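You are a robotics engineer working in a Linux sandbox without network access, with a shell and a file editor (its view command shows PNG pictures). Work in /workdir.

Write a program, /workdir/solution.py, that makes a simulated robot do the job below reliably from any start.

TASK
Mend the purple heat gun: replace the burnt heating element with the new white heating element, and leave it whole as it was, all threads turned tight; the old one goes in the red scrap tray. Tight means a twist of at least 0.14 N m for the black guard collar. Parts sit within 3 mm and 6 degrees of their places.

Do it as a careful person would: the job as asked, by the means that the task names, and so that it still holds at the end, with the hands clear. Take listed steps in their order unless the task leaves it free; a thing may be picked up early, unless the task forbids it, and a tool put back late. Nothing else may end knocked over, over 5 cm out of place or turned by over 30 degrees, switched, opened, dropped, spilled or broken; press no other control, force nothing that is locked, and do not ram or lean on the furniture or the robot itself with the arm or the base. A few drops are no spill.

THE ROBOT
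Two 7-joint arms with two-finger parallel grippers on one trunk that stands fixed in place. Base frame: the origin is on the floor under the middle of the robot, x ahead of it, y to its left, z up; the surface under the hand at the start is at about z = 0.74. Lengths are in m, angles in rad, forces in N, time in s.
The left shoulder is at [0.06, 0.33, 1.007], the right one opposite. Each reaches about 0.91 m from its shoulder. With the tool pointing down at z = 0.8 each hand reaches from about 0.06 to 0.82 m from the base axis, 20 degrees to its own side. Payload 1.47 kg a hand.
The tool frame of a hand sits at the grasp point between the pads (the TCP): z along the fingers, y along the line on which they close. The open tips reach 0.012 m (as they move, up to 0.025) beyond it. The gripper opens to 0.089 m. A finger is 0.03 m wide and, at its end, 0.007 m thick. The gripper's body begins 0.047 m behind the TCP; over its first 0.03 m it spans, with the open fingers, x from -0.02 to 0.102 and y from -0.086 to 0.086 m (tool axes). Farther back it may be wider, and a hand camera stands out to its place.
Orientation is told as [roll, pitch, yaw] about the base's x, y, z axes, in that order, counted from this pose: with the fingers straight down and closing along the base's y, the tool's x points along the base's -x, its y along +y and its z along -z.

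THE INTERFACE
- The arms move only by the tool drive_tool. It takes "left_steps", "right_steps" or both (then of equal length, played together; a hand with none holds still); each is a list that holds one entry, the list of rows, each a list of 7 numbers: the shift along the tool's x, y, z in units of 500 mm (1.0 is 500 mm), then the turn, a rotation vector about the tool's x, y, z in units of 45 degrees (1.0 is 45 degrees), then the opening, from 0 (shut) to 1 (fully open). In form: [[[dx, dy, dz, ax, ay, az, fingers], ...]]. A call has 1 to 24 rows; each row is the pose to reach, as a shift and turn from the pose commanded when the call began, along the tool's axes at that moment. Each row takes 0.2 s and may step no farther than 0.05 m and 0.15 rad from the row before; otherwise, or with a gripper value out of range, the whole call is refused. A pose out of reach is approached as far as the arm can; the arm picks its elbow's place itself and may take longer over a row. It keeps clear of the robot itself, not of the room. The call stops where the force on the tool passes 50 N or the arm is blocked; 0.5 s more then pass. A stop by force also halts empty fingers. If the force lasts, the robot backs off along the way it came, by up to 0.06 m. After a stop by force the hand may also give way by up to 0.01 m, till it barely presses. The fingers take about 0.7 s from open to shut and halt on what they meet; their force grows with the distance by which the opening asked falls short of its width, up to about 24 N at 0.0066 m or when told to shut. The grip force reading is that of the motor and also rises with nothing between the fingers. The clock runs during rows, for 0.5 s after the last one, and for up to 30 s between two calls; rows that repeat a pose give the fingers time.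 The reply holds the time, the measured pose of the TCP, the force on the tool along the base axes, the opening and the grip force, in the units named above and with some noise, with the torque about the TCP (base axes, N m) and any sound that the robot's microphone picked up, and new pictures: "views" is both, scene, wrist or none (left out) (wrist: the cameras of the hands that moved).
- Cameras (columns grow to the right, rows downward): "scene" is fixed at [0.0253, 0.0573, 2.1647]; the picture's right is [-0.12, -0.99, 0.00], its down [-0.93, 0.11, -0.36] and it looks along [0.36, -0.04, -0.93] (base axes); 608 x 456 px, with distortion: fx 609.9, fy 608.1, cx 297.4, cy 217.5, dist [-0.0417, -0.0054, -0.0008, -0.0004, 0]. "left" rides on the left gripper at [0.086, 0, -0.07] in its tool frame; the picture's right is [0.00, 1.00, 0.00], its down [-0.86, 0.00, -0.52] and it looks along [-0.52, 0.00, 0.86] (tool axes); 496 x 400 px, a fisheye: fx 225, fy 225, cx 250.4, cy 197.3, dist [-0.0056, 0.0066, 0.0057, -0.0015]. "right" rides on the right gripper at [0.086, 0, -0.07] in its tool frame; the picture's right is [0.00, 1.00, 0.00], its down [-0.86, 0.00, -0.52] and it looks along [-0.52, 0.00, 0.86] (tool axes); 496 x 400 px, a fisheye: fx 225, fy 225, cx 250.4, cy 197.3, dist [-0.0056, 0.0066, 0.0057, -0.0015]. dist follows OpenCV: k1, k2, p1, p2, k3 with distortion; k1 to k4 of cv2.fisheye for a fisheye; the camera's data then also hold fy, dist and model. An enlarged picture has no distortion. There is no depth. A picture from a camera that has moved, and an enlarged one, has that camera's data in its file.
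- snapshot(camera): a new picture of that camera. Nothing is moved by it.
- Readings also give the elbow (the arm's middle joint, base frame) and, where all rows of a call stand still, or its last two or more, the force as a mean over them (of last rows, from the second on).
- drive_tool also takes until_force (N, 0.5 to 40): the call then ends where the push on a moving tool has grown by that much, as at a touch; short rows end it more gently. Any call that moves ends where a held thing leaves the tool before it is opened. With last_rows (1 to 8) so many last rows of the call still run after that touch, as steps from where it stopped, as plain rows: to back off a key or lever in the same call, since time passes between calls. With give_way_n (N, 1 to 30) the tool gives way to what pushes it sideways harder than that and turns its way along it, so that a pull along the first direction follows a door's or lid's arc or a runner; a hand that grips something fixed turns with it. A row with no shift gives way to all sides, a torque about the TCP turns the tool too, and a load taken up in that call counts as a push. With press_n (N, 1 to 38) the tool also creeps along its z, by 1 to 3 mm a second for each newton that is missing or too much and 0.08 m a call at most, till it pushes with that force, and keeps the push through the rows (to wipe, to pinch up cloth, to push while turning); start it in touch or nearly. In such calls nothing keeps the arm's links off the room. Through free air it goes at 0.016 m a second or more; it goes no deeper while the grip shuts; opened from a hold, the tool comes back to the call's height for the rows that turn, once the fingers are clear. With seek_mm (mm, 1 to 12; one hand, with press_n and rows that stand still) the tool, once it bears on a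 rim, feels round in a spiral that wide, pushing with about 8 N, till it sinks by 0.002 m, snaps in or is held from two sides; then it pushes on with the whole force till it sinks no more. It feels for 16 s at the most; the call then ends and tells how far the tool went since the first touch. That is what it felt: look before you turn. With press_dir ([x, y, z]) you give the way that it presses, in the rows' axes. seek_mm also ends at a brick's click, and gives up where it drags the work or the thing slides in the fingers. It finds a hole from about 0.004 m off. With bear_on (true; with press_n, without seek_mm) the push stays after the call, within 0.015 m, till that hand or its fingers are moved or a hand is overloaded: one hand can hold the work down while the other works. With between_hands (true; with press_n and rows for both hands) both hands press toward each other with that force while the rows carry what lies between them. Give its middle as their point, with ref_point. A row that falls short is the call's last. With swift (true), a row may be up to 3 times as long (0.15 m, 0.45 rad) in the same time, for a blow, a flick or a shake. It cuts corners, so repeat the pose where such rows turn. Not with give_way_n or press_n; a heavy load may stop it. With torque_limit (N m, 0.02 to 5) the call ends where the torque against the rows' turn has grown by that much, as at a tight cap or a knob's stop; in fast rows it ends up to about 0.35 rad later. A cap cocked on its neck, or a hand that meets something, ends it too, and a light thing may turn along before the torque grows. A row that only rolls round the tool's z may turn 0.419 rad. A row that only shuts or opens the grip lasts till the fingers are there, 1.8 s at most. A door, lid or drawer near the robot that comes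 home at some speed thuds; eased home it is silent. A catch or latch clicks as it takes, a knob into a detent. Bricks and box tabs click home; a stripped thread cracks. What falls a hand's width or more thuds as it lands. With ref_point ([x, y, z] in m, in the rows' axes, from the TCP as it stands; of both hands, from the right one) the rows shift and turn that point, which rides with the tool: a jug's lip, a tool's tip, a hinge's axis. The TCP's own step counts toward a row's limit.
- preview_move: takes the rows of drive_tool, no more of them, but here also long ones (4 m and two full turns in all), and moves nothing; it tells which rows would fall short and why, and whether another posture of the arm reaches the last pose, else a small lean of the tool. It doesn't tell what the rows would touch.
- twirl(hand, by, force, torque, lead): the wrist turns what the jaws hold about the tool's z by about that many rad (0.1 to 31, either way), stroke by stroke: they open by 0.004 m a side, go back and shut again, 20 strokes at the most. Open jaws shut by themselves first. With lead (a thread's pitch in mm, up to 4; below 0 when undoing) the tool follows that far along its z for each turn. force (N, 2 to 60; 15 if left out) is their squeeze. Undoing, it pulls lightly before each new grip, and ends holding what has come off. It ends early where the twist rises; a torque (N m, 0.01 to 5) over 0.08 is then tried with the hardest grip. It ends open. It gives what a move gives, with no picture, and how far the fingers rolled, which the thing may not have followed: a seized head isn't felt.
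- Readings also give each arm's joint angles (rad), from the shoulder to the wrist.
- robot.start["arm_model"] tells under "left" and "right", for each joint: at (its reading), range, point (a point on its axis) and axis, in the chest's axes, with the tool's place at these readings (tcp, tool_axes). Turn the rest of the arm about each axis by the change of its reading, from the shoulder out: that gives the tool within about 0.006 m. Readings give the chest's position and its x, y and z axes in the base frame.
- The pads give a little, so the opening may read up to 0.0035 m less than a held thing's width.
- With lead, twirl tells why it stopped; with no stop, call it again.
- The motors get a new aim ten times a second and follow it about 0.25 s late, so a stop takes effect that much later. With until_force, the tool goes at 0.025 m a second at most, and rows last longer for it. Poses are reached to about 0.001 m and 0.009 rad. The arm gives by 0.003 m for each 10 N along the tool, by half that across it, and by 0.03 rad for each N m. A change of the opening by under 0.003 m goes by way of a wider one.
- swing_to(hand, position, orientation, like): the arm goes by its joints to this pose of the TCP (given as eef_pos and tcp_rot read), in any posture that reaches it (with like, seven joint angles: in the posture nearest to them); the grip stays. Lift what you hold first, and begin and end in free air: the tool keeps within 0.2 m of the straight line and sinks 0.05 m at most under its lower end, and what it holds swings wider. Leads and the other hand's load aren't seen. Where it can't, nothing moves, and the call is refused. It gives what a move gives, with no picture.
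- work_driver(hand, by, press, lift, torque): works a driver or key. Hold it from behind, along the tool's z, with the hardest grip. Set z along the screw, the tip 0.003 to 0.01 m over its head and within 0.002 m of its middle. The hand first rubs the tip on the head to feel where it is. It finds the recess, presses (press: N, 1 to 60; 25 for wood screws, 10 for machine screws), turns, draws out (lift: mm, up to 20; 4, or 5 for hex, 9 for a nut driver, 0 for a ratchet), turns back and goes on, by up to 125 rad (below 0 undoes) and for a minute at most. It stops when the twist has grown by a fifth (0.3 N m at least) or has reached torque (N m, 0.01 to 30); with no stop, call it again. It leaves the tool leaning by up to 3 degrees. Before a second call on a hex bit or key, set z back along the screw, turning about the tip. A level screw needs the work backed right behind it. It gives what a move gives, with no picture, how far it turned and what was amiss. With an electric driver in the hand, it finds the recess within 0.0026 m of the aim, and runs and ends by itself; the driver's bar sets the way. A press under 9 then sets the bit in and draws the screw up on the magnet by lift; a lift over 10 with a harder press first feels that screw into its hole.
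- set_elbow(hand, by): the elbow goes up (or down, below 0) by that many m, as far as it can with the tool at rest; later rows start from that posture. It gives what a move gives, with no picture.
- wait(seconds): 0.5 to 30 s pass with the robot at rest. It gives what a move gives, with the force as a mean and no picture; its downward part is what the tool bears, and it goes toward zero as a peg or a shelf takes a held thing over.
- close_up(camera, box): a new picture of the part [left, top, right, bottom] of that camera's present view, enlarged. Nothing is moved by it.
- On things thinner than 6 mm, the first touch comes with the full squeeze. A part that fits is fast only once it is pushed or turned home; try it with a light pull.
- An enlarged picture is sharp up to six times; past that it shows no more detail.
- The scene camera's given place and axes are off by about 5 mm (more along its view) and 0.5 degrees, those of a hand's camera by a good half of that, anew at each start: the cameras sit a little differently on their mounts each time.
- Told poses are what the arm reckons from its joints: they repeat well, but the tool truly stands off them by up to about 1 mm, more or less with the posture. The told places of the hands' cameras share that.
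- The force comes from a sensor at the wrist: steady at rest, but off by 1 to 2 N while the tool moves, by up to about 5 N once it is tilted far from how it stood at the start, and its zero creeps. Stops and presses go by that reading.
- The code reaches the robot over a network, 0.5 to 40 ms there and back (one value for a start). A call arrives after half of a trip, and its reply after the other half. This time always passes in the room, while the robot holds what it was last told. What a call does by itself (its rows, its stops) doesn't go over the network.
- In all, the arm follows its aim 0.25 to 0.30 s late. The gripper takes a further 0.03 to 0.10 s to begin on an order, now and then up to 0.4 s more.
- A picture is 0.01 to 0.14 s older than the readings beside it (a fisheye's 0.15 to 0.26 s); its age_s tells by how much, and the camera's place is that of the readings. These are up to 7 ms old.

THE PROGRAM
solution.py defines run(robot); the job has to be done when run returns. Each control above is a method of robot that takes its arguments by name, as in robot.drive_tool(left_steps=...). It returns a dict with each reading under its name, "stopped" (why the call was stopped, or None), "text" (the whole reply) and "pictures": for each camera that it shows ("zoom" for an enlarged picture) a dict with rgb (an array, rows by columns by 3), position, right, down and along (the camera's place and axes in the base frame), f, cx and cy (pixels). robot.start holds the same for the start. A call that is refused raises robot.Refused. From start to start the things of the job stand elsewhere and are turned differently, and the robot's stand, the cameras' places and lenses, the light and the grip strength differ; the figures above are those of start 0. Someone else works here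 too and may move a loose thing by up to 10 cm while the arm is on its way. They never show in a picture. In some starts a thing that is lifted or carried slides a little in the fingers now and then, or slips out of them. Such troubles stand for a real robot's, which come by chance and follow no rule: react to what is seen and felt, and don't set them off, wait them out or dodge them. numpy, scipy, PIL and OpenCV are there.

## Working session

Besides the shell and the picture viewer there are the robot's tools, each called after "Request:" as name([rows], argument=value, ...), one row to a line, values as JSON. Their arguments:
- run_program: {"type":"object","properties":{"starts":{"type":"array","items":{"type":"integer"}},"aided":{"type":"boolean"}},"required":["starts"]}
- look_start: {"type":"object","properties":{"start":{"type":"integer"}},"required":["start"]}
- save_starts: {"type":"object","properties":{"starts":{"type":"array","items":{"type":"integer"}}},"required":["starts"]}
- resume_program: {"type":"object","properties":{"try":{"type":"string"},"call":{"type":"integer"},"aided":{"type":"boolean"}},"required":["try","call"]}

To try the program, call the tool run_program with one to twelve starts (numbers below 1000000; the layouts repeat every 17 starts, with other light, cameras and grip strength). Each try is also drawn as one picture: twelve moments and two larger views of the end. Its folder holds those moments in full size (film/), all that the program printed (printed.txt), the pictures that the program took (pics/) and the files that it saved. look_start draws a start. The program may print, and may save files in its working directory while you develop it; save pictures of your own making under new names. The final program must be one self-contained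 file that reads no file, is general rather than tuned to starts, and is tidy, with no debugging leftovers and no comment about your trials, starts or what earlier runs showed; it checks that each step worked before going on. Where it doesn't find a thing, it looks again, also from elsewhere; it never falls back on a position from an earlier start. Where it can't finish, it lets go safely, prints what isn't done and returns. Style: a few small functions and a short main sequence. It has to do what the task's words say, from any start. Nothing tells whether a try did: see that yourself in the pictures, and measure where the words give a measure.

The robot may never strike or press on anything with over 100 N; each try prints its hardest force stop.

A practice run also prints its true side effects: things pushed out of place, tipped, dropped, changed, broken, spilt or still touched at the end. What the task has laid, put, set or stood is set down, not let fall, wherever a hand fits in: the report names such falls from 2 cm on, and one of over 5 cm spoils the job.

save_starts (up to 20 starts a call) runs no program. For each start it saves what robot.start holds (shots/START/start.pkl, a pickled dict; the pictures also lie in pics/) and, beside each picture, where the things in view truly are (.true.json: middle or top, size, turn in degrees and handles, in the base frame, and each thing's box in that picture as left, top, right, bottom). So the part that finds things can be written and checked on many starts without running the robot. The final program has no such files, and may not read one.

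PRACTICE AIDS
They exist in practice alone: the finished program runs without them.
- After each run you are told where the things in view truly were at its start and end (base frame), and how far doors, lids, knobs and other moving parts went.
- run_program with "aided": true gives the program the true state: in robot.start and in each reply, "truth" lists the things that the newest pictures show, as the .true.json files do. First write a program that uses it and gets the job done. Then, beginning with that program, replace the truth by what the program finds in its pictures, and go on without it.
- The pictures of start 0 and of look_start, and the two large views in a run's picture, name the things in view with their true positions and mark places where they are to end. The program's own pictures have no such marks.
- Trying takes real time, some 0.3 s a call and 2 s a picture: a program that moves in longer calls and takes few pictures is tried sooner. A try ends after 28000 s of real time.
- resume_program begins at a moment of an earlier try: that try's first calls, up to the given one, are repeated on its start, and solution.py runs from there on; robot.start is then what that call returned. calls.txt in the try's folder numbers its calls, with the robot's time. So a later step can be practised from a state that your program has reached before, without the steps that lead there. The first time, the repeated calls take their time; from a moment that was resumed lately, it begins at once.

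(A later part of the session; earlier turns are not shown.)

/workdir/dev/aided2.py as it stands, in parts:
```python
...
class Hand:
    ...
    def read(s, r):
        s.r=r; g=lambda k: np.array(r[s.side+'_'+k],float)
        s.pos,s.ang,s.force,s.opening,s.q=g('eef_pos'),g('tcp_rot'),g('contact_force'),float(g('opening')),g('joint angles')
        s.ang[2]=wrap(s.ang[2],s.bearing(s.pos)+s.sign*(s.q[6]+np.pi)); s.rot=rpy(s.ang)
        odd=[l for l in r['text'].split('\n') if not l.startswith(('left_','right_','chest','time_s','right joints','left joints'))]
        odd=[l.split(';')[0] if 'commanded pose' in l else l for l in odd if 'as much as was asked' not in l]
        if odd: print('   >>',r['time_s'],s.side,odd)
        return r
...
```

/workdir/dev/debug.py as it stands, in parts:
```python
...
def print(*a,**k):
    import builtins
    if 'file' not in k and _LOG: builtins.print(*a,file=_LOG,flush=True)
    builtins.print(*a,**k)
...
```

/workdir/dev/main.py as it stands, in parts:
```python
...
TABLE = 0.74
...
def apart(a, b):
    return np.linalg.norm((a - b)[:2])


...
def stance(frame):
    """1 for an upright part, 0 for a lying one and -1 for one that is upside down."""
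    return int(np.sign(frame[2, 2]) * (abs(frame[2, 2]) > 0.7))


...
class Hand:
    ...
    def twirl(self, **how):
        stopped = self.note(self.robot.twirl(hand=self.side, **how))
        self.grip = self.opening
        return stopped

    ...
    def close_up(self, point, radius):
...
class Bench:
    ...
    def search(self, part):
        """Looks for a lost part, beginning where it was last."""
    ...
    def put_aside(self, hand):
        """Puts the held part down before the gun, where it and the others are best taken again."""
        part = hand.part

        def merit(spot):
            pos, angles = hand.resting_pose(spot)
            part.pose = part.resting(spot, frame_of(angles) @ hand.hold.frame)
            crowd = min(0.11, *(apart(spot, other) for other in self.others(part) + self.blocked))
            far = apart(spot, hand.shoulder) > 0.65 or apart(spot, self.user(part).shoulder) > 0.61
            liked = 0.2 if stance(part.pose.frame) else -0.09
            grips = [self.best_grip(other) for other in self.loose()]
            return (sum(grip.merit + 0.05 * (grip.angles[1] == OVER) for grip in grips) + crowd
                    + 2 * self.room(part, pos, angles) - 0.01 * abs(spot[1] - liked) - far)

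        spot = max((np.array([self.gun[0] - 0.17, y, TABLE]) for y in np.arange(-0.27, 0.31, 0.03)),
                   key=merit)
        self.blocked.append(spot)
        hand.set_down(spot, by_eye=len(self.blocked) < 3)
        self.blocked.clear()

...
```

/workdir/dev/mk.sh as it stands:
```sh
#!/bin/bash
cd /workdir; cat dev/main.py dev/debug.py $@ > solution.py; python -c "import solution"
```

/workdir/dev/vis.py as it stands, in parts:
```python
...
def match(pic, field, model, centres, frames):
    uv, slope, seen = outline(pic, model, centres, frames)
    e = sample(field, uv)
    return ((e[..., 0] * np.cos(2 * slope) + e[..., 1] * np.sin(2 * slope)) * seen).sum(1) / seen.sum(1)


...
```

View /workdir/runs/035_start113/film.png

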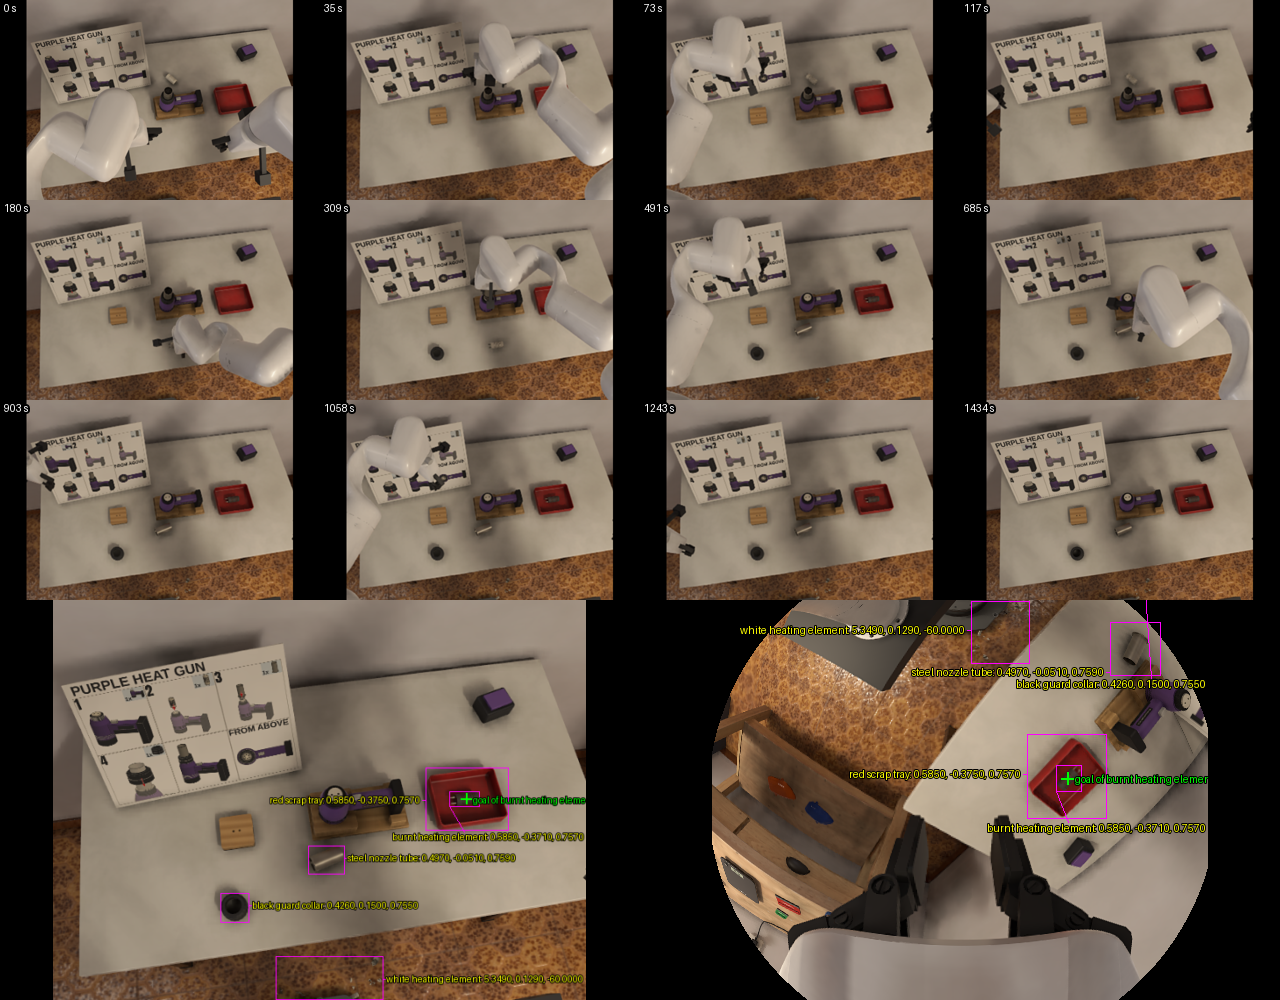

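```bash
cd /workdir; cat > dev/f12.py <<'E'
import re,glob,numpy as np
n=0
for f in sorted(glob.glob('runs/0[23]*/log.txt')):
    if f<'runs/026': continue
    n+=1
    L=open(f).read().split('\n')
    for i,l in enumerate(L):
        if l.startswith('TROUBLE') and 'slipped' in l:
            name=re.search(r"the (.*) slipped",l)[1]; where=l.split(') ')[1].replace('lose<','')[:44]
            tile=None; found=None; gr=None
            t=float(re.search(r'>> ([\d.]+)',[k for k in L[:i] if '>>' in k][-1])[1])
            for k in L[i+1:]:
                if k.startswith('== step'): break
                m=re.match(r'   travel . \[(.*?)\].* search<recover',k)
                if m and tile is None and 'fell_back' not in k: tile=np.array(m[1].split(),float)
                m=re.match(r'\d+ t\d+ . \w+ +([\d.]+) (\[.*?\])',k)
                if m: found=(float(m[1]),np.array(eval(m[2])))
            print(f[5:-8],name,where,'tile',None if tile is None else tile[:2],'found',found and found[0],found and found[1].round(3), None if tile is None or not found else '%.3f'%np.linalg.norm((found[1]-tile)[:2]))
print(n)
E
python dev/f12.py
```

```text
026_start15 tube drive<lower<travel<set_down<put_aside<take_o tile [0.375 0.06 ] found 1.61 [0.375 0.06  0.771] 0.000
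026_start8 white element drive<plug_in call 323 tile [ 0.427 -0.192] found 1.41 [ 0.426 -0.191  0.753] 0.002
026_start8 white element drive<rise<travel<plug_in call 484 tile None found None None None
029_start8 tube drive<travel<set_down<put_aside<take_off cal tile [0.425 0.061] found 1.6 [0.496 0.43  0.757] 0.376
030_start57 white element drive<rise<travel<plug_in call 203 tile [ 0.377 -0.09 ] found 1.2 [ 0.367 -0.11   0.754] 0.022
031_start62 collar drive<rise<travel<over_gun<put_on<refit_coll tile [0.426 0.15 ] found 0.98 [0.43  0.142 0.755] 0.009
031_start65 tube drive<travel<set_down<put_aside<take_off cal tile [0.517 0.091] found 1.02 [0.568 0.327 0.761] 0.241
032_start76 tube drive<travel<set_down<put_aside<take_off cal tile [0.425 0.06 ] found 1.24 [0.4   0.136 0.757] 0.080
033_start87 tube drive<travel<over_gun<put_on<refit_tube call tile [0.427 0.064] found 1.28 [ 0.757 -0.358  0.756] 0.536
034_start100 tube drive<lower<travel<set_down<put_aside<take_o tile [0.375 0.06 ] found 1.37 [0.39  0.02  0.758] 0.043
034_start94 tube drive<lower<travel<set_down<put_aside<take_o tile [0.326 0.06 ] found 1.71 [0.327 0.058 0.771] 0.003
034_start98 tube swing<travel<over_gun<put_on<refit_tube call tile [ 0.443 -0.095] found 1.55 [ 0.402 -0.039  0.771] 0.069
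035_start102 tube drive<rise<travel<over_gun<put_on<refit_tube tile [0.425 0.03 ] found 1.4 [ 0.427 -0.115  0.757] 0.145
035_start102 tube drive<lower<travel<set_down<put_aside<fetch< tile [0.426 0.   ] found 1.46 [ 0.427 -0.004  0.772] 0.004
035_start104 tube drive<rise<travel<set_down<put_aside<take_of tile None found 1.63 [0.544 0.071 0.899] None
035_start113 tube drive<travel<set_down<put_aside<take_off cal tile [0.424 0.029] found 1.33 [ 0.498 -0.05   0.756] 0.109
74
```

```bash
cd /workdir; cat > dev/x_tw.py <<'E'

def run(robot):
    def show(r):
        t=robot.close_up(camera='right',box=[170,130,330,290])
        T=[x for x in t.get('truth') or [] if 'collar' in x['name'] or 'tube' in x['name']]
        print(r['time_s'],r['right_eef_pos'],r['right_tcp_rot'],'open',r['right_opening'],'F',r['right_contact_force'],'T',r['right_torque'],'|',[l for l in r['text'].split('\n') if l.startswith(('fingers','strokes','stopped','heard'))],[(x['centre'],x['tilt'],x['yaw']) for x in T])
    show(robot.wait(seconds=0.5))
    r=robot.twirl(hand='right',by=-20,force=24,torque=1.0,lead=-3); show(r); print(r['text'])
E
dev/mk.sh dev/x_tw.py
```

```text
(no output)
```

Request:
resume_program(try="035_start108", call=88, aided=true)

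```text
start 108: the program ran to its end; ended at 225 s after 4 calls; force stops 0; side effects: hg collar is still touched; picture: runs/036_start108/film.png
truly, at the start (base frame, m): steel nozzle tube middle [0.545, -0.03, 0.899], turned -90.0 degrees; white heating element middle [0.552, 0.113, 0.753], turned 106.0 degrees; black guard collar middle [0.545, -0.03, 0.87], turned -90.0 degrees; burnt heating element middle [0.545, -0.03, 0.89], turned -90.0 degrees; red scrap tray top [0.535, -0.325, 0.744], turned -90.0 degrees; purple heat gun middle [0.545, -0.087, 0.81], turned -90.0 degrees; red scrap tray middle [0.535, -0.325, 0.757], turned -90.0 degrees
truly, at the end (base frame, m): steel nozzle tube middle [0.545, -0.03, 0.899], turned -89.0 degrees; white heating element middle [0.378, -0.091, 0.753], turned 0.0 degrees; black guard collar middle [0.545, -0.03, 0.881], turned -70.0 degrees; burnt heating element middle [0.545, -0.03, 0.89], turned -89.0 degrees; red scrap tray top [0.535, -0.325, 0.744], turned -90.0 degrees; purple heat gun middle [0.545, -0.087, 0.81], turned -89.0 degrees; spares block middle [0.535, 0.18, 0.749], turned -90.0 degrees; heat gun leaflet middle [0.74, 0.211, 0.873], turned -98.0 degrees; red scrap tray middle [0.535, -0.325, 0.757], turned -90.0 degrees
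166.7 [0.5462, -0.0294, 0.8906] [0.005, -0.005, -0.051] open 0.0688 F [0.4, -0.3, 0.2] T [0.05, 0.06, -0.01] | [] [([0.545, -0.03, 0.899], 0, -90.0), ([0.545, -0.03, 0.87], 0, -90.0)]
224.8 [0.545, -0.0312, 0.9026] [-0.002, 0.006, 0.298] open 0.052 F [0.1, -0.3, 0.0] T [0.05, 0.03, -0.01] | ['fingers rolled: -12.915', 'strokes: 5', 'stopped: it has come off its thread and is still held'] [([0.545, -0.03, 0.899], 0, -89.0), ([0.545, -0.03, 0.881], 0, -70.0)]
time_s: 224.8
left_eef_pos: [0.3197, 0.4197, 1.1004]
left_tcp_rot: [-0.003, 0.002, 0.937]
left_contact_force: [0.6, -0.2, 0.2]
left_torque: [0.04, 0.09, 0.01]
left_opening: 0.0404
left_grip_force: 0.1
left_joint angles: [-0.155, -0.686, -0.117, 2.244, -0.07, 1.58, -2.45]
left_elbow: [-0.0851, 0.314, 1.267]
right_eef_pos: [0.545, -0.0312, 0.9026]
right_tcp_rot: [-0.002, 0.006, 0.298]
right_contact_force: [0.1, -0.3, 0.0]
right_torque: [0.05, 0.03, -0.01]
right_opening: 0.052
right_grip_force: 27.5
right_joint angles: [0.065, 0.456, 0.579, 1.705, -0.279, 1.07, -2.705]
right_elbow: [0.2259, -0.2909, 1.2509]
chest position: [0.0, 0.0, 1.0069]
chest axes: [[1.0, 0.0, 0.0], [0.0, 1.0, 0.0], [0.0, 0.0, 1.0]]
fingers rolled: -12.915
strokes: 5
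stopped: it has come off its thread and is still held
```

```bash
cd /workdir; python - <<'E'
s=open('dev/main.py').read()
def rep(a,b):
    global s
    assert s.count(a)==1,(a,s.count(a)); s=s.replace(a,b)
rep('''        """Puts the held part down before the gun, where it and the others are best taken again."""
        part = hand.part
''','''        """Puts the held part down before the gun, where it and the others are best taken again.
        The tube would roll far if it fell, so its way is kept short and off the table's edge."""
        part, (x, y, _) = hand.part, self.gun
        stand = [x - 0.1, y + 0.09, 0] if part is self.tube else [x - 0.17, y + 0.21, 0]
''')
rep('''            liked = 0.2 if stance(part.pose.frame) else -0.09
''','''            liked = stand if stance(part.pose.frame) else [x - 0.17, -0.12, 0]
''')
rep('''0.01 * abs(spot[1] - liked) - far)

        spot = max((np.array([self.gun[0] - 0.17, y, TABLE]) for y in np.arange(-0.27, 0.31, 0.03)),
                   key=merit)
''','''0.01 * apart(spot, liked) - far)

        spot = max((np.array([row, side, TABLE]) for row in {x - 0.17, stand[0]}
                    for side in np.arange(-0.27, 0.34, 0.03)), key=merit)
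''')
open('dev/main.py','w').write(s)
E
dev/mk.sh; python dev/g1.py 2>&1 | grep -v "take tube\|s$" | cut -c1-100
```

```text
0 [ 0.595 -0.08   0.899] [0.503, -0.054, 0.753] -177.0
      take white element right [ 0.502 -0.042  0.77 ] [0.   0.   1.62] room 0.0075 hold 0.012
      set white element right [ 0.425 -0.12   0.74 ] [-0.    0.   -1.57]
      set collar right [0.425 0.12  0.74 ] [ 0.  -0.  -0.2]
      set tube right [0.495 0.    0.74 ] [ 0.  -0.  -0.2]
      take white element right [ 0.425 -0.146  0.768] [ 0.    0.96 -1.57] room 0.0200 hold 0.026
1 [0.545 0.02  0.899] [0.429, -0.053, 0.753] -174.0
      take white element right [ 0.428 -0.041  0.77 ] [0.   0.   1.68] room 0.0200 hold 0.012
      set white element right [ 0.375 -0.12   0.74 ] [-0.    0.   -1.57]
      set collar left [0.375 0.24  0.74 ] [ 0.  -0.   0.2]
      set tube left [0.445 0.12  0.74 ] [ 0.  -0.   0.2]
      take white element right [ 0.375 -0.146  0.768] [ 0.    0.96 -1.57] room 0.0200 hold 0.026
2 [0.545 0.07  0.899] [0.359, 0.208, 0.753] 89.0
      take white element right [0.371 0.208 0.77 ] [ 0.    0.   -0.02] room 0.0200 hold 0.012
      set white element right [ 0.375 -0.12   0.74 ] [-0.    0.   -1.57]
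      set collar left [0.375 0.27  0.74 ] [ 0.  -0.   0.2]
      set tube left [0.445 0.15  0.74 ] [ 0.  -0.   0.2]
      take white element right [ 0.375 -0.146  0.768] [ 0.    0.96 -1.57] room 0.0200 hold 0.026
3 [0.645 0.07  0.899] [0.53, 0.375, 0.753] 3.0
      take white element left [0.531 0.363 0.77 ] [ 0.    0.   -1.52] room 0.0200 hold 0.012
      set white element left [ 0.475 -0.12   0.74 ] [-0.    0.   -1.57]
      set collar left [0.475 0.27  0.74 ] [ 0.  -0.   0.2]
      set tube left [0.545 0.15  0.74 ] [ 0.  -0.   0.2]
      take white element right [ 0.475 -0.146  0.768] [ 0.    0.96 -1.57] room 0.0200 hold 0.026
4 [ 0.495 -0.08   0.899] [0.387, -0.164, 0.753] -82.0
      take white element right [ 0.375 -0.166  0.77 ] [-0.    0.    0.14] room 0.0200 hold 0.012
      set white element right [ 0.325 -0.12   0.74 ] [-0.    0.    1.57]
      set collar right [0.325 0.12  0.74 ] [ 0.  -0.  -0.2]
      set tube right [0.395 0.    0.74 ] [ 0.  -0.  -0.2]
      take white element right [ 0.325 -0.146  0.768] [ 0.    0.96 -1.57] room 0.0200 hold 0.026
5 [ 0.545 -0.03   0.899] [0.438, -0.104, 0.753] 20.0
      take white element right [ 0.435 -0.096  0.77 ] [ 0.    0.   -1.22] room 0.0151 hold -0.008
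      set white element right [ 0.375 -0.12   0.74 ] [-0.    0.   -1.57]
      set collar right [0.375 0.18  0.74 ] [ 0.  -0.  -0.2]
      set tube right [0.445 0.06  0.74 ] [ 0.  -0.  -0.2]
      take white element right [ 0.375 -0.146  0.768] [ 0.    0.96 -1.57] room 0.0200 hold 0.026
6 [ 0.545 -0.03   0.899] [0.552, 0.113, 0.753] 106.0
      take white element left [0.557 0.114 0.77 ] [0.   0.   0.28] room 0.0020 hold 0.005
      set white element left [ 0.375 -0.12   0.74 ] [-0.    0.   -1.57]
      set collar right [0.375 0.18  0.74 ] [ 0.  -0.  -0.2]
      set tube right [0.445 0.06  0.74 ] [ 0.  -0.  -0.2]
      take white element right [ 0.375 -0.146  0.768] [ 0.    0.96 -1.57] room 0.0200 hold 0.026
7 [ 0.595 -0.03   0.899] [0.671, 0.193, 0.753] 47.0
      take white element left [0.68  0.185 0.77 ] [ 0.    0.   -0.75] room 0.0200 hold 0.012
      set white element left [ 0.425 -0.12   0.74 ] [-0.    0.   -1.57]
      set collar right [0.425 0.15  0.74 ] [ 0.  -0.  -0.2]
      set tube right [0.495 0.03  0.74 ] [ 0.  -0.  -0.2]
      take white element right [ 0.425 -0.146  0.768] [ 0.    0.96 -1.57] room 0.0200 hold 0.026
8 [0.595 0.02  0.899] [0.449, 0.008, 0.753] 141.0
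      take white element right [0.457 0.017 0.77 ] [0.   0.   0.89] room 0.0200 hold 0.012
      set white element right [ 0.425 -0.12   0.74 ] [-0.    0.   -1.57]
      set collar left [0.425 0.24  0.74 ] [ 0.  -0.   0.2]
      set tube left [0.495 0.12  0.74 ] [ 0.  -0.   0.2]
      take white element right [ 0.425 -0.146  0.768] [ 0.    0.96 -1.57] room 0.0200 hold 0.026
9 [0.495 0.07  0.899] [0.517, 0.187, 0.753] -107.0
      take white element left [0.506 0.191 0.77 ] [0.   0.   2.84] room 0.0200 hold 0.012
      set white element left [ 0.325 -0.12   0.74 ] [-0.    0.   -1.57]
      set collar left [0.325 0.27  0.74 ] [ 0.  -0.   0.2]
      set tube left [0.395 0.15  0.74 ] [ 0.  -0.   0.2]
      take white element right [ 0.325 -0.146  0.768] [ 0.    0.96 -1.57] room 0.0200 hold 0.026
10 [0.595 0.07  0.899] [0.392, 0.207, 0.753] -27.0
      take white element left [0.387 0.196 0.77 ] [ 0.    0.   -2.04] room 0.0200 hold 0.012
      set white element left [ 0.425 -0.12   0.74 ] [-0.    0.   -1.57]
      set collar left [0.425 0.27  0.74 ] [ 0.  -0.   0.2]
      set tube left [0.495 0.15  0.74 ] [ 0.  -0.   0.2]
      take white element right [ 0.425 -0.146  0.768] [ 0.    0.96 -1.57] room 0.0200 hold 0.026
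11 [ 0.595 -0.08   0.899] [0.727, -0.121, 0.753] -52.0
      take white element right [ 0.718 -0.128  0.77 ] [ 0.    0.   -2.48] room 0.0200 hold 0.012
      set white element right [ 0.425 -0.12   0.74 ] [-0.    0.   -1.57]
      set collar right [0.425 0.12  0.74 ] [ 0.  -0.  -0.2]
      set tube right [0.495 0.    0.74 ] [ 0.  -0.  -0.2]
      take white element right [ 0.425 -0.146  0.768] [ 0.    0.96 -1.57] room 0.0200 hold 0.026
12 [ 0.545 -0.03   0.899] [0.537, 0.281, 0.753] -28.0
      take white element left [0.531 0.27  0.77 ] [ 0.    0.   -2.06] room 0.0200 hold 0.012
      set white element left [ 0.375 -0.12   0.74 ] [-0.    0.   -1.57]
      set collar right [0.375 0.18  0.74 ] [ 0.  -0.  -0.2]
      set tube right [0.445 0.06  0.74 ] [ 0.  -0.  -0.2]
      take white element right [ 0.375 -0.146  0.768] [ 0.    0.96 -1.57] room 0.0200 hold 0.026
13 [ 0.545 -0.03   0.899] [0.605, 0.202, 0.753] -14.0
      take white element left [0.607 0.21  0.77 ] [ 0.    0.   -1.82] room 0.0044 hold -0.008
      set white element left [ 0.375 -0.12   0.74 ] [-0.    0.   -1.57]
      set collar right [0.375 0.18  0.74 ] [ 0.  -0.  -0.2]
      set tube right [0.445 0.06  0.74 ] [ 0.  -0.  -0.2]
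      take white element right [ 0.375 -0.146  0.768] [ 0.    0.96 -1.57] room 0.0200 hold 0.026
14 [0.595 0.12  0.899] [0.423, 0.183, 0.753] -102.0
      take white element left [0.411 0.185 0.77 ] [0.   0.   2.93] room 0.0200 hold 0.012
      set white element left [ 0.425 -0.12   0.74 ] [-0.    0.   -1.57]
      set collar left [0.425 0.33  0.74 ] [ 0.  -0.   0.2]
      set tube left [0.495 0.21  0.74 ] [ 0.  -0.   0.2]
      take white element right [ 0.425 -0.146  0.768] [ 0.    0.96 -1.57] room 0.0200 hold 0.026
15 [0.545 0.02  0.899] [0.423, 0.24, 0.753] -55.0
      take white element left [0.413 0.233 0.77 ] [ 0.    0.   -2.53] room 0.0200 hold 0.012
      set white element left [ 0.375 -0.12   0.74 ] [-0.    0.   -1.57]
      set collar left [0.375 0.24  0.74 ] [ 0.  -0.   0.2]
      set tube left [0.445 0.12  0.74 ] [ 0.  -0.   0.2]
      take white element right [ 0.375 -0.146  0.768] [ 0.    0.96 -1.57] room 0.0200 hold 0.026
16 [ 0.645 -0.03   0.899] [0.592, 0.27, 0.753] -44.0
      take white element left [0.584 0.261 0.77 ] [ 0.    0.   -2.34] room 0.0197 hold 0.012
      set white element left [ 0.475 -0.12   0.74 ] [-0.    0.   -1.57]
      set collar right [0.475 0.09  0.74 ] [ 0.  -0.  -0.2]
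      set tube right [0.545 0.    0.74 ] [ 0.  -0.  -0.2]
      take white element right [ 0.475 -0.146  0.768] [ 0.    0.96 -1.57] room 0.0200 hold 0.026
case 84
      take white element right [ 0.475 -0.102  0.77 ] [ 0.    0.   -1.57] room 0.0200 hold 0.012
      set white element right [0.474 0.    0.74 ] [-0.    0.   -1.57]
      take white element right [ 0.474 -0.026  0.768] [ 0.    0.96 -1.57] room 0.0106 hold 0.026
```

```bash
cd /workdir; cp dev/main.py dev/main_v13.py; dev/mk.sh; awk 'length>100' dev/main.py
```

```text
(no output)
```

Request:
run_program(starts=[114,115,116,117,118,119,120,121,122,123,124,125], aided=false)

```text
start 114: the program ran to its end; ended at 1017 s after 502 calls; force stops 0; side effects: none; picture: runs/037_start114/film.png
truly, at the start (base frame, m): steel nozzle tube middle [0.545, -0.03, 0.899], turned -90.0 degrees; white heating element middle [0.537, 0.281, 0.753], turned -28.0 degrees; black guard collar middle [0.545, -0.03, 0.87], turned -90.0 degrees; burnt heating element middle [0.545, -0.03, 0.89], turned -90.0 degrees; red scrap tray top [0.535, -0.325, 0.744], turned -90.0 degrees; purple heat gun middle [0.545, -0.086, 0.81], turned -90.0 degrees; spares block middle [0.535, 0.18, 0.749], turned -90.0 degrees; red scrap tray middle [0.535, -0.325, 0.757], turned -90.0 degrees
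truly, at the end (base frame, m): steel nozzle tube middle [0.546, -0.031, 0.899], turned -131.0 degrees; white heating element middle [0.546, -0.031, 0.89], turned 90.0 degrees; black guard collar middle [0.546, -0.031, 0.87], turned -125.0 degrees; burnt heating element middle [0.536, -0.318, 0.757], turned -180.0 degrees; red scrap tray top [0.535, -0.325, 0.744], turned -90.0 degrees; red scrap tray middle [0.535, -0.325, 0.757], turned -90.0 degrees
TROUBLE ('the element has come loose',) refit_tube call 317
Trouble: the element has come loose

start 115: the program ran to its end; ended at 746 s after 321 calls; force stops 0; side effects: none; picture: runs/037_start115/film.png
truly, at the start (base frame, m): steel nozzle tube middle [0.545, -0.03, 0.899], turned -90.0 degrees; white heating element middle [0.605, 0.202, 0.753], turned -14.0 degrees; black guard collar middle [0.545, -0.03, 0.87], turned -90.0 degrees; burnt heating element middle [0.545, -0.03, 0.89], turned -90.0 degrees; red scrap tray top [0.535, -0.325, 0.744], turned -90.0 degrees; purple heat gun middle [0.545, -0.086, 0.81], turned -90.0 degrees; spares block middle [0.535, 0.18, 0.749], turned -90.0 degrees
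truly, at the end (base frame, m): steel nozzle tube middle [0.546, -0.031, 0.899], turned -111.0 degrees; white heating element middle [0.546, -0.031, 0.89], turned 90.0 degrees; black guard collar middle [0.546, -0.031, 0.87], turned -125.0 degrees; burnt heating element middle [0.537, -0.322, 0.757], turned 180.0 degrees; red scrap tray top [0.535, -0.325, 0.744], turned -90.0 degrees; red scrap tray middle [0.535, -0.325, 0.757], turned -90.0 degrees

start 116: the program ran to its end; ended at 636 s after 279 calls; force stops 0; side effects: none; picture: runs/037_start116/film.png
truly, at the start (base frame, m): steel nozzle tube middle [0.595, 0.12, 0.899], turned -90.0 degrees; white heating element middle [0.423, 0.183, 0.753], turned -102.0 degrees; black guard collar middle [0.595, 0.12, 0.87], turned -90.0 degrees; burnt heating element middle [0.595, 0.12, 0.89], turned -90.0 degrees; red scrap tray top [0.585, -0.175, 0.744], turned -90.0 degrees; purple heat gun middle [0.595, 0.063, 0.81], turned -90.0 degrees; red scrap tray middle [0.585, -0.175, 0.757], turned -90.0 degrees
truly, at the end (base frame, m): steel nozzle tube middle [0.595, 0.119, 0.899], turned -97.0 degrees; white heating element middle [0.595, 0.119, 0.89], turned 90.0 degrees; black guard collar middle [0.595, 0.119, 0.87], turned 64.0 degrees; burnt heating element middle [0.583, -0.171, 0.757], turned -180.0 degrees; red scrap tray top [0.585, -0.175, 0.744], turned -90.0 degrees; spares block middle [0.585, 0.33, 0.749], turned -90.0 degrees

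start 117: the program ran to its end; ended at 689 s after 300 calls; force stops 0; side effects: none; picture: runs/037_start117/film.png
truly, at the start (base frame, m): steel nozzle tube middle [0.545, 0.02, 0.899], turned -90.0 degrees; white heating element middle [0.423, 0.24, 0.753], turned -55.0 degrees; black guard collar middle [0.545, 0.02, 0.87], turned -90.0 degrees; burnt heating element middle [0.545, 0.02, 0.89], turned -90.0 degrees; red scrap tray top [0.535, -0.275, 0.744], turned -90.0 degrees; spares block middle [0.516, 0.239, 0.749], turned -61.0 degrees; purple heat gun middle [0.545, -0.037, 0.81], turned -90.0 degrees; red scrap tray middle [0.535, -0.275, 0.757], turned -90.0 degrees; heat gun leaflet middle [0.736, 0.284, 0.873], turned -90.0 degrees
truly, at the end (base frame, m): steel nozzle tube middle [0.545, 0.019, 0.899], turned -83.0 degrees; white heating element middle [0.545, 0.019, 0.89], turned 91.0 degrees; black guard collar middle [0.545, 0.019, 0.87], turned 82.0 degrees; burnt heating element middle [0.548, -0.269, 0.757], turned -180.0 degrees; red scrap tray top [0.535, -0.275, 0.744], turned -90.0 degrees; red scrap tray middle [0.535, -0.275, 0.757], turned -90.0 degrees; spares block middle [0.516, 0.239, 0.749], turned -61.0 degrees

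start 118: the program ran to its end; ended at 862 s after 373 calls; force stops 0; side effects: none; picture: runs/037_start118/film.png
truly, at the start (base frame, m): steel nozzle tube middle [0.645, -0.03, 0.899], turned -90.0 degrees; white heating element middle [0.592, 0.27, 0.753], turned -44.0 degrees; black guard collar middle [0.645, -0.03, 0.87], turned -90.0 degrees; burnt heating element middle [0.645, -0.03, 0.89], turned -90.0 degrees; red scrap tray top [0.635, -0.325, 0.744], turned -90.0 degrees; purple heat gun middle [0.645, -0.087, 0.81], turned -90.0 degrees; red scrap tray middle [0.635, -0.325, 0.757], turned -90.0 degrees; spares block middle [0.635, 0.18, 0.749], turned -90.0 degrees
truly, at the end (base frame, m): steel nozzle tube middle [0.645, -0.03, 0.899], turned -92.0 degrees; white heating element middle [0.646, -0.03, 0.89], turned 90.0 degrees; black guard collar middle [0.646, -0.03, 0.87], turned -105.0 degrees; burnt heating element middle [0.637, -0.319, 0.757], turned -180.0 degrees; red scrap tray top [0.635, -0.325, 0.744], turned -90.0 degrees
TROUBLE ('the white element does not go in',) insert<plug_in call 194
Trouble: the white element does not go in

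start 119: the program ran to its end; ended at 1016 s after 433 calls; force stops 0; side effects: none; picture: runs/037_start119/film.png
truly, at the start (base frame, m): steel nozzle tube middle [0.595, -0.08, 0.899], turned -90.0 degrees; white heating element middle [0.503, -0.054, 0.753], turned -177.0 degrees; black guard collar middle [0.595, -0.08, 0.87], turned -90.0 degrees; burnt heating element middle [0.595, -0.08, 0.89], turned -90.0 degrees; red scrap tray top [0.585, -0.375, 0.744], turned -90.0 degrees
truly, at the end (base frame, m): steel nozzle tube middle [0.596, -0.081, 0.899], turned -114.0 degrees; white heating element middle [0.596, -0.081, 0.89], turned 90.0 degrees; black guard collar middle [0.596, -0.081, 0.87], turned -116.0 degrees; burnt heating element middle [0.589, -0.37, 0.757], turned 180.0 degrees; red scrap tray top [0.585, -0.375, 0.744], turned -90.0 degrees; red scrap tray middle [0.585, -0.375, 0.757], turned -90.0 degrees
TROUBLE ('the tube slipped out of the fingers',) lose<drive<travel<set_down<put_aside<take_off call 110
Trouble: the tube slipped out of the fingers
TROUBLE ('the right hand was stopped: stopped in row 2 (right hand): the held thing left the tool; the commanded pose is now the measured one',) drive<travel<over_gun<fell_back<search<recover call 111
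Trouble: the right hand was stopped: stopped in row 2 (right hand): the held thing left the tool; the commanded pose is now the measured one
TROUBLE ('the tube slipped out of the fingers',) lose<swing<travel<set_down<put_aside<fetch<put_on<re call 259
Trouble: the tube slipped out of the fingers
TROUBLE ('the tube slipped out of the fingers',) lose<drive<rise<travel<set_down<put_aside<fetch<put_ call 309
Trouble: the tube slipped out of the fingers

start 120: the program ran to its end; ended at 284 s after 122 calls; force stops 0; side effects: none; picture: runs/037_start120/film.png
truly, at the start (base frame, m): steel nozzle tube middle [0.545, 0.02, 0.899], turned -90.0 degrees; white heating element middle [0.429, -0.053, 0.753], turned -174.0 degrees; black guard collar middle [0.545, 0.02, 0.87], turned -90.0 degrees; burnt heating element middle [0.545, 0.02, 0.89], turned -90.0 degrees; red scrap tray top [0.535, -0.275, 0.744], turned -90.0 degrees; purple heat gun middle [0.545, -0.037, 0.81], turned -90.0 degrees; spares block middle [0.535, 0.23, 0.749], turned -90.0 degrees; red scrap tray middle [0.535, -0.275, 0.757], turned -90.0 degrees
truly, at the end (base frame, m): steel nozzle tube middle [0.545, 0.019, 0.899], turned -87.0 degrees; white heating element middle [0.445, 0.017, 0.753], turned 175.0 degrees; black guard collar middle [0.545, 0.019, 0.87], turned -90.0 degrees; burnt heating element middle [0.545, 0.019, 0.89], turned -90.0 degrees; red scrap tray top [0.535, -0.275, 0.744], turned -90.0 degrees; red scrap tray middle [0.535, -0.275, 0.757], turned -90.0 degrees
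TROUBLE ('the white element slipped out of the fingers',) lose<drive<rise<travel<set_down<put_aside<lay_out call 82
Trouble: the white element slipped out of the fingers
TROUBLE ('the right hand does not reach [0.452 0.029 0.812]',) settle<close_in<pick<lay_out call 97
Trouble: the right hand does not reach [0.452 0.029 0.812]
TROUBLE ('something is in the way of the right hand',) lower<travel<close_in<pick<lay_out call 102
Trouble: something is in the way of the right hand
TROUBLE ('something is in the way of the right hand',) lower<travel<close_in<pick<lay_out call 107
Trouble: something is in the way of the right hand
TROUBLE ('something is in the way of the right hand',) lower<travel<close_in<pick<lay_out call 112
Trouble: something is in the way of the right hand
TROUBLE ('something is in the way of the right hand',) lower<travel<close_in<pick<lay_out call 117
Trouble: something is in the way of the right hand
Not done: lay out the white element; unscrew the collar; take off the tube; put the burnt element in the tray; plug in the white element; put the tube back; screw the collar on tight

start 121: the program ran to its end; ended at 645 s after 282 calls; force stops 0; side effects: none; picture: runs/037_start121/film.png
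truly, at the start (base frame, m): steel nozzle tube middle [0.545, 0.07, 0.899], turned -90.0 degrees; white heating element middle [0.359, 0.208, 0.753], turned 89.0 degrees; black guard collar middle [0.545, 0.07, 0.87], turned -90.0 degrees; burnt heating element middle [0.545, 0.07, 0.89], turned -90.0 degrees; red scrap tray top [0.535, -0.225, 0.744], turned -90.0 degrees; purple heat gun middle [0.545, 0.013, 0.81], turned -90.0 degrees; spares block middle [0.535, 0.28, 0.749], turned -90.0 degrees
truly, at the end (base frame, m): steel nozzle tube middle [0.545, 0.069, 0.899], turned -88.0 degrees; white heating element middle [0.545, 0.069, 0.89], turned 91.0 degrees; black guard collar middle [0.545, 0.069, 0.87], turned 76.0 degrees; burnt heating element middle [0.536, -0.218, 0.757], turned -179.0 degrees; red scrap tray top [0.535, -0.225, 0.744], turned -90.0 degrees; spares block middle [0.535, 0.28, 0.749], turned -90.0 degrees

start 122: the program ran to its end; ended at 670 s after 288 calls; force stops 0; side effects: none; picture: runs/037_start122/film.png
truly, at the start (base frame, m): steel nozzle tube middle [0.645, 0.07, 0.899], turned -90.0 degrees; white heating element middle [0.53, 0.375, 0.753], turned 3.0 degrees; black guard collar middle [0.645, 0.07, 0.87], turned -90.0 degrees; burnt heating element middle [0.645, 0.07, 0.89], turned -90.0 degrees; red scrap tray top [0.635, -0.225, 0.744], turned -90.0 degrees
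truly, at the end (base frame, m): steel nozzle tube middle [0.645, 0.068, 0.899], turned -95.0 degrees; white heating element middle [0.645, 0.069, 0.89], turned 90.0 degrees; black guard collar middle [0.645, 0.069, 0.87], turned 72.0 degrees; burnt heating element middle [0.637, -0.22, 0.757], turned -180.0 degrees; red scrap tray top [0.635, -0.225, 0.744], turned -90.0 degrees

start 123: the program ran to its end; ended at 684 s after 295 calls; force stops 0; side effects: none; picture: runs/037_start123/film.png
truly, at the start (base frame, m): steel nozzle tube middle [0.495, -0.08, 0.899], turned -90.0 degrees; white heating element middle [0.387, -0.164, 0.753], turned -82.0 degrees; black guard collar middle [0.495, -0.08, 0.87], turned -90.0 degrees; burnt heating element middle [0.495, -0.08, 0.89], turned -90.0 degrees; red scrap tray top [0.485, -0.375, 0.744], turned -90.0 degrees; purple heat gun middle [0.495, -0.137, 0.81], turned -90.0 degrees; red scrap tray middle [0.485, -0.375, 0.757], turned -90.0 degrees; heat gun leaflet middle [0.688, 0.071, 0.873], turned -91.0 degrees; spares block middle [0.485, 0.13, 0.749], turned -90.0 degrees
truly, at the end (base frame, m): steel nozzle tube middle [0.495, -0.081, 0.899], turned -111.0 degrees; white heating element middle [0.496, -0.081, 0.89], turned 90.0 degrees; black guard collar middle [0.496, -0.081, 0.87], turned -132.0 degrees; burnt heating element middle [0.485, -0.368, 0.757], turned -180.0 degrees; red scrap tray top [0.485, -0.375, 0.744], turned -90.0 degrees; red scrap tray middle [0.485, -0.375, 0.757], turned -90.0 degrees

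start 124: the program ran to its end; ended at 678 s after 291 calls; force stops 0; side effects: none; picture: runs/037_start124/film.png
truly, at the start (base frame, m): steel nozzle tube middle [0.545, -0.03, 0.899], turned -90.0 degrees; white heating element middle [0.438, -0.104, 0.753], turned 20.0 degrees; black guard collar middle [0.545, -0.03, 0.87], turned -90.0 degrees; burnt heating element middle [0.545, -0.03, 0.89], turned -90.0 degrees; red scrap tray top [0.535, -0.325, 0.744], turned -90.0 degrees; purple heat gun middle [0.545, -0.086, 0.81], turned -90.0 degrees; spares block middle [0.535, 0.18, 0.749], turned -90.0 degrees
truly, at the end (base frame, m): steel nozzle tube middle [0.545, -0.031, 0.899], turned -110.0 degrees; white heating element middle [0.546, -0.031, 0.89], turned 89.0 degrees; black guard collar middle [0.546, -0.031, 0.87], turned -128.0 degrees; burnt heating element middle [0.535, -0.319, 0.757], turned -179.0 degrees; red scrap tray top [0.535, -0.325, 0.744], turned -90.0 degrees; red scrap tray middle [0.535, -0.325, 0.757], turned -90.0 degrees

start 125: the program ran to its end; ended at 695 s after 300 calls; force stops 0; side effects: none; picture: runs/037_start125/film.png
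truly, at the start (base frame, m): steel nozzle tube middle [0.545, -0.03, 0.899], turned -90.0 degrees; white heating element middle [0.552, 0.113, 0.753], turned 106.0 degrees; black guard collar middle [0.545, -0.03, 0.87], turned -90.0 degrees; burnt heating element middle [0.545, -0.03, 0.89], turned -90.0 degrees; red scrap tray top [0.535, -0.325, 0.744], turned -90.0 degrees; spares block middle [0.535, 0.18, 0.749], turned -90.0 degrees; purple heat gun middle [0.545, -0.087, 0.81], turned -90.0 degrees
truly, at the end (base frame, m): steel nozzle tube middle [0.545, -0.03, 0.899], turned -103.0 degrees; white heating element middle [0.545, -0.031, 0.89], turned 90.0 degrees; black guard collar middle [0.545, -0.031, 0.87], turned -129.0 degrees; burnt heating element middle [0.537, -0.319, 0.757], turned -180.0 degrees; red scrap tray top [0.535, -0.325, 0.744], turned -90.0 degrees; red scrap tray middle [0.535, -0.325, 0.757], turned -90.0 degrees
```

```bash
cd /workdir; sed -n '/== step 1/,$p' runs/037_start120/log.txt | grep -v "patch" | cut -c1-260 | tail -52
```

```text
014 t70 l white  0.31 [0.4199, -0.0154, 0.7765] d[  -4.4 -135.    21.5] [180. -90.   0.]  | 5s spy<search<lay_out
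015 t70 l white  0.61 [0.4261, -0.0404, 0.7583] d[  6.2 -25.    3.3] [96.2 -0.8 -0. ]  | 4s spy<search<lay_out
016 t70 l white  0.12 [0.524, 0.0867, 0.7546] d[-12.6 -14.4  -0.4] [-86.2  -4.    0. ]  | 4s spy<search<lay_out
   travel l [0.384 0.12  1.025] [0.   0.   0.03] 13s [ 0.3 -0.3  0.3  2.2  0.1  1.3 -2.6] search<lay_out
017 t83 l white  0.24 [0.4252, -0.0149, 0.7521] d[  40.9 -134.9   -2.9] [93.3  5.   0. ]  | 5s spy<search<lay_out
   travel l [0.604 0.12  1.025] [0.   0.   0.23] 7s [ 0.2  0.4  0.2  1.4 -0.1  1.4 -2.5] search<lay_out
018 t90 l white  0.39 [0.717, 0.1286, 0.7585] d[112.7   8.6   3.5] [90.   0.4 -0. ]  | 4s spy<search<lay_out
019 t90 l white  0.29 [0.7402, 0.1284, 0.7589] d[23.1 -0.1  3.9] [89.5  1.7  0. ]  | 3s spy<search<lay_out
020 t90 l white  0.20 [0.6101, 0.2165, 0.7554] d[ -3.3 -16.2   0.4] [-0.2 -4.8  0. ]  | 4s spy<search<lay_out
021 t90 l white  0.25 [0.6209, 0.1391, 0.7719] d[-2.1  9.7 16.9] [180. -90.   0.]  | 3s spy<search<lay_out
   travel l [0.384 0.36  1.025] [0.   0.   0.69] 18s [-0.  -0.5 -0.   2.4 -0.   1.3 -2.5] search<lay_out
022 t107 l white  0.18 [0.5048, 0.2677, 0.7763] d[120.5 -92.3  21.3] [180. -90.   0.]  | 4s spy<search<lay_out
   travel l [0.604 0.36  1.025] [0.   0.   0.66] 6s [-0.   0.2 -0.   1.6  0.   1.3 -2.5] search<lay_out
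023 t114 l white  0.41 [0.6165, 0.4651, 0.7566] d[ 12.2 105.1   1.6] [-178.7    4.8    0. ]  | 4s spy<search<lay_out
024 t114 l white  0.30 [0.6157, 0.463, 0.7582] d[-0.8 -2.1  3.2] [-177.7    5.     0. ]  | 3s spy<search<lay_out
025 t114 l white  0.25 [0.6279, 0.408, 0.7759] d[-0.5 -0.  20.9] [180. -90.   0.]  | 3s spy<search<lay_out
026 t114 l white  0.28 [0.627, 0.2471, 0.7687] d[ 1.2 -0.7 13.7] [180. -90.   0.]  | 3s spy<search<lay_out
   travel r [ 0.384 -0.12   1.025] [ 0.    0.   -0.03] 95s [ 0.3 -0.3  0.3  2.2  0.1  1.3 -2.6] search<lay_out
027 t135 r white  0.76 [0.4274, -0.0559, 0.7588] d[43.1 64.1  3.8] [-86.3  -4.8  -0. ]  | 5s spy<search<lay_out
028 t135 r white  1.44 [0.4301, -0.0527, 0.7513] d[ 2.7  3.2 -3.7] [-83.3   1.9   0. ]  | 3s spy<search<lay_out
   travel r [ 0.429 -0.041  0.819] [0.   0.   1.69] 17s [ 0.6  0.2  0.   2.2 -0.   0.7  2.1] close_in<pick<lay_out
029 t161 r white  1.37 [0.4309, -0.0534, 0.7533] d[ 0.8 -0.7 -1.7] [-84.2  -0.    0.1]  | 4s confirm<close_in<pick<lay_out
   grasp r white element [0.4297, -0.0415, 0.7703] [ 0.    0.   -4.61] open 0.0255 load -0.0 room 0.0017 clutter 537
   >> 175.7 right ['heard: thud', 'stopped in row 8 (right hand): the held thing left the tool'] drive<rise<travel<set_down<put_aside<lay_out
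TROUBLE ('the white element slipped out of the fingers',) lose<drive<rise<travel<set_down<put_aside<lay_out call 82
   travel r [ 0.374 -0.132  0.835] [-0.   -0.   -1.57] 4s [ 0.6 -0.   0.   2.   0.   1.2  2.1] set_down<put_aside<lay_out
Trouble: the white element slipped out of the fingers
   travel r [ 0.431 -0.053  1.025] [0.   0.   0.04] 8s [ 0.7 -0.1 -0.1  1.9 -0.   1.3 -2.5] search<recover
030 t187 r white  0.82 [0.4447, 0.0157, 0.7545] d[14.  69.  -0.5] [-95.   -1.4   0. ]  | 4s spy<search<recover
031 t187 r white  1.17 [0.4446, 0.016, 0.7544] d[-0.1  0.3 -0.6] [-95.2  -0.8   0. ]  | 3s spy<search<recover
== step 1 lay out the white element call 90 t 187.3
   travel r [0.446 0.028 0.821] [0.   0.   1.48] 18s [ 0.7  0.4  0.   2.  -0.   0.8  2.4] close_in<pick<lay_out
032 t214 r white  1.22 [0.4464, 0.0171, 0.753] d[ 1.8  1.1 -2. ] [-94.9   0.2  77.6]  | 3s confirm<close_in<pick<lay_out
TROUBLE ('the right hand does not reach [0.452 0.029 0.812]',) settle<close_in<pick<lay_out call 97
Trouble: the right hand does not reach [0.452 0.029 0.812]
== step 1 lay out the white element call 100 t 223.1
TROUBLE ('something is in the way of the right hand',) lower<travel<close_in<pick<lay_out call 102
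   travel r [0.452 0.029 0.822] [0.28 0.   1.49] 7s [0.6 0.5 0.1 1.7 0.2 1.2 2.2] close_in<pick<lay_out
Trouble: something is in the way of the right hand
== step 1 lay out the white element call 105 t 236.7
TROUBLE ('something is in the way of the right hand',) lower<travel<close_in<pick<lay_out call 107
   travel r [0.452 0.029 0.822] [0.28 0.   1.49] 7s [0.6 0.5 0.1 1.7 0.2 1.2 2.3] close_in<pick<lay_out
Trouble: something is in the way of the right hand
== step 1 lay out the white element call 110 t 250.2
TROUBLE ('something is in the way of the right hand',) lower<travel<close_in<pick<lay_out call 112
   travel r [0.452 0.029 0.822] [0.28 0.   1.49] 7s [0.6 0.5 0.1 1.7 0.2 1.2 2.3] close_in<pick<lay_out
Trouble: something is in the way of the right hand
== step 1 lay out the white element call 115 t 263.6
TROUBLE ('something is in the way of the right hand',) lower<travel<close_in<pick<lay_out call 117
   travel r [0.452 0.029 0.822] [0.28 0.   1.49] 7s [0.6 0.5 0.1 1.7 0.2 1.2 2.3] close_in<pick<lay_out
Trouble: something is in the way of the right hand
Not done: lay out the white element; unscrew the collar; take off the tube; put the burnt element in the tray; plug in the white element; put the tube back; screw the collar on tight
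```

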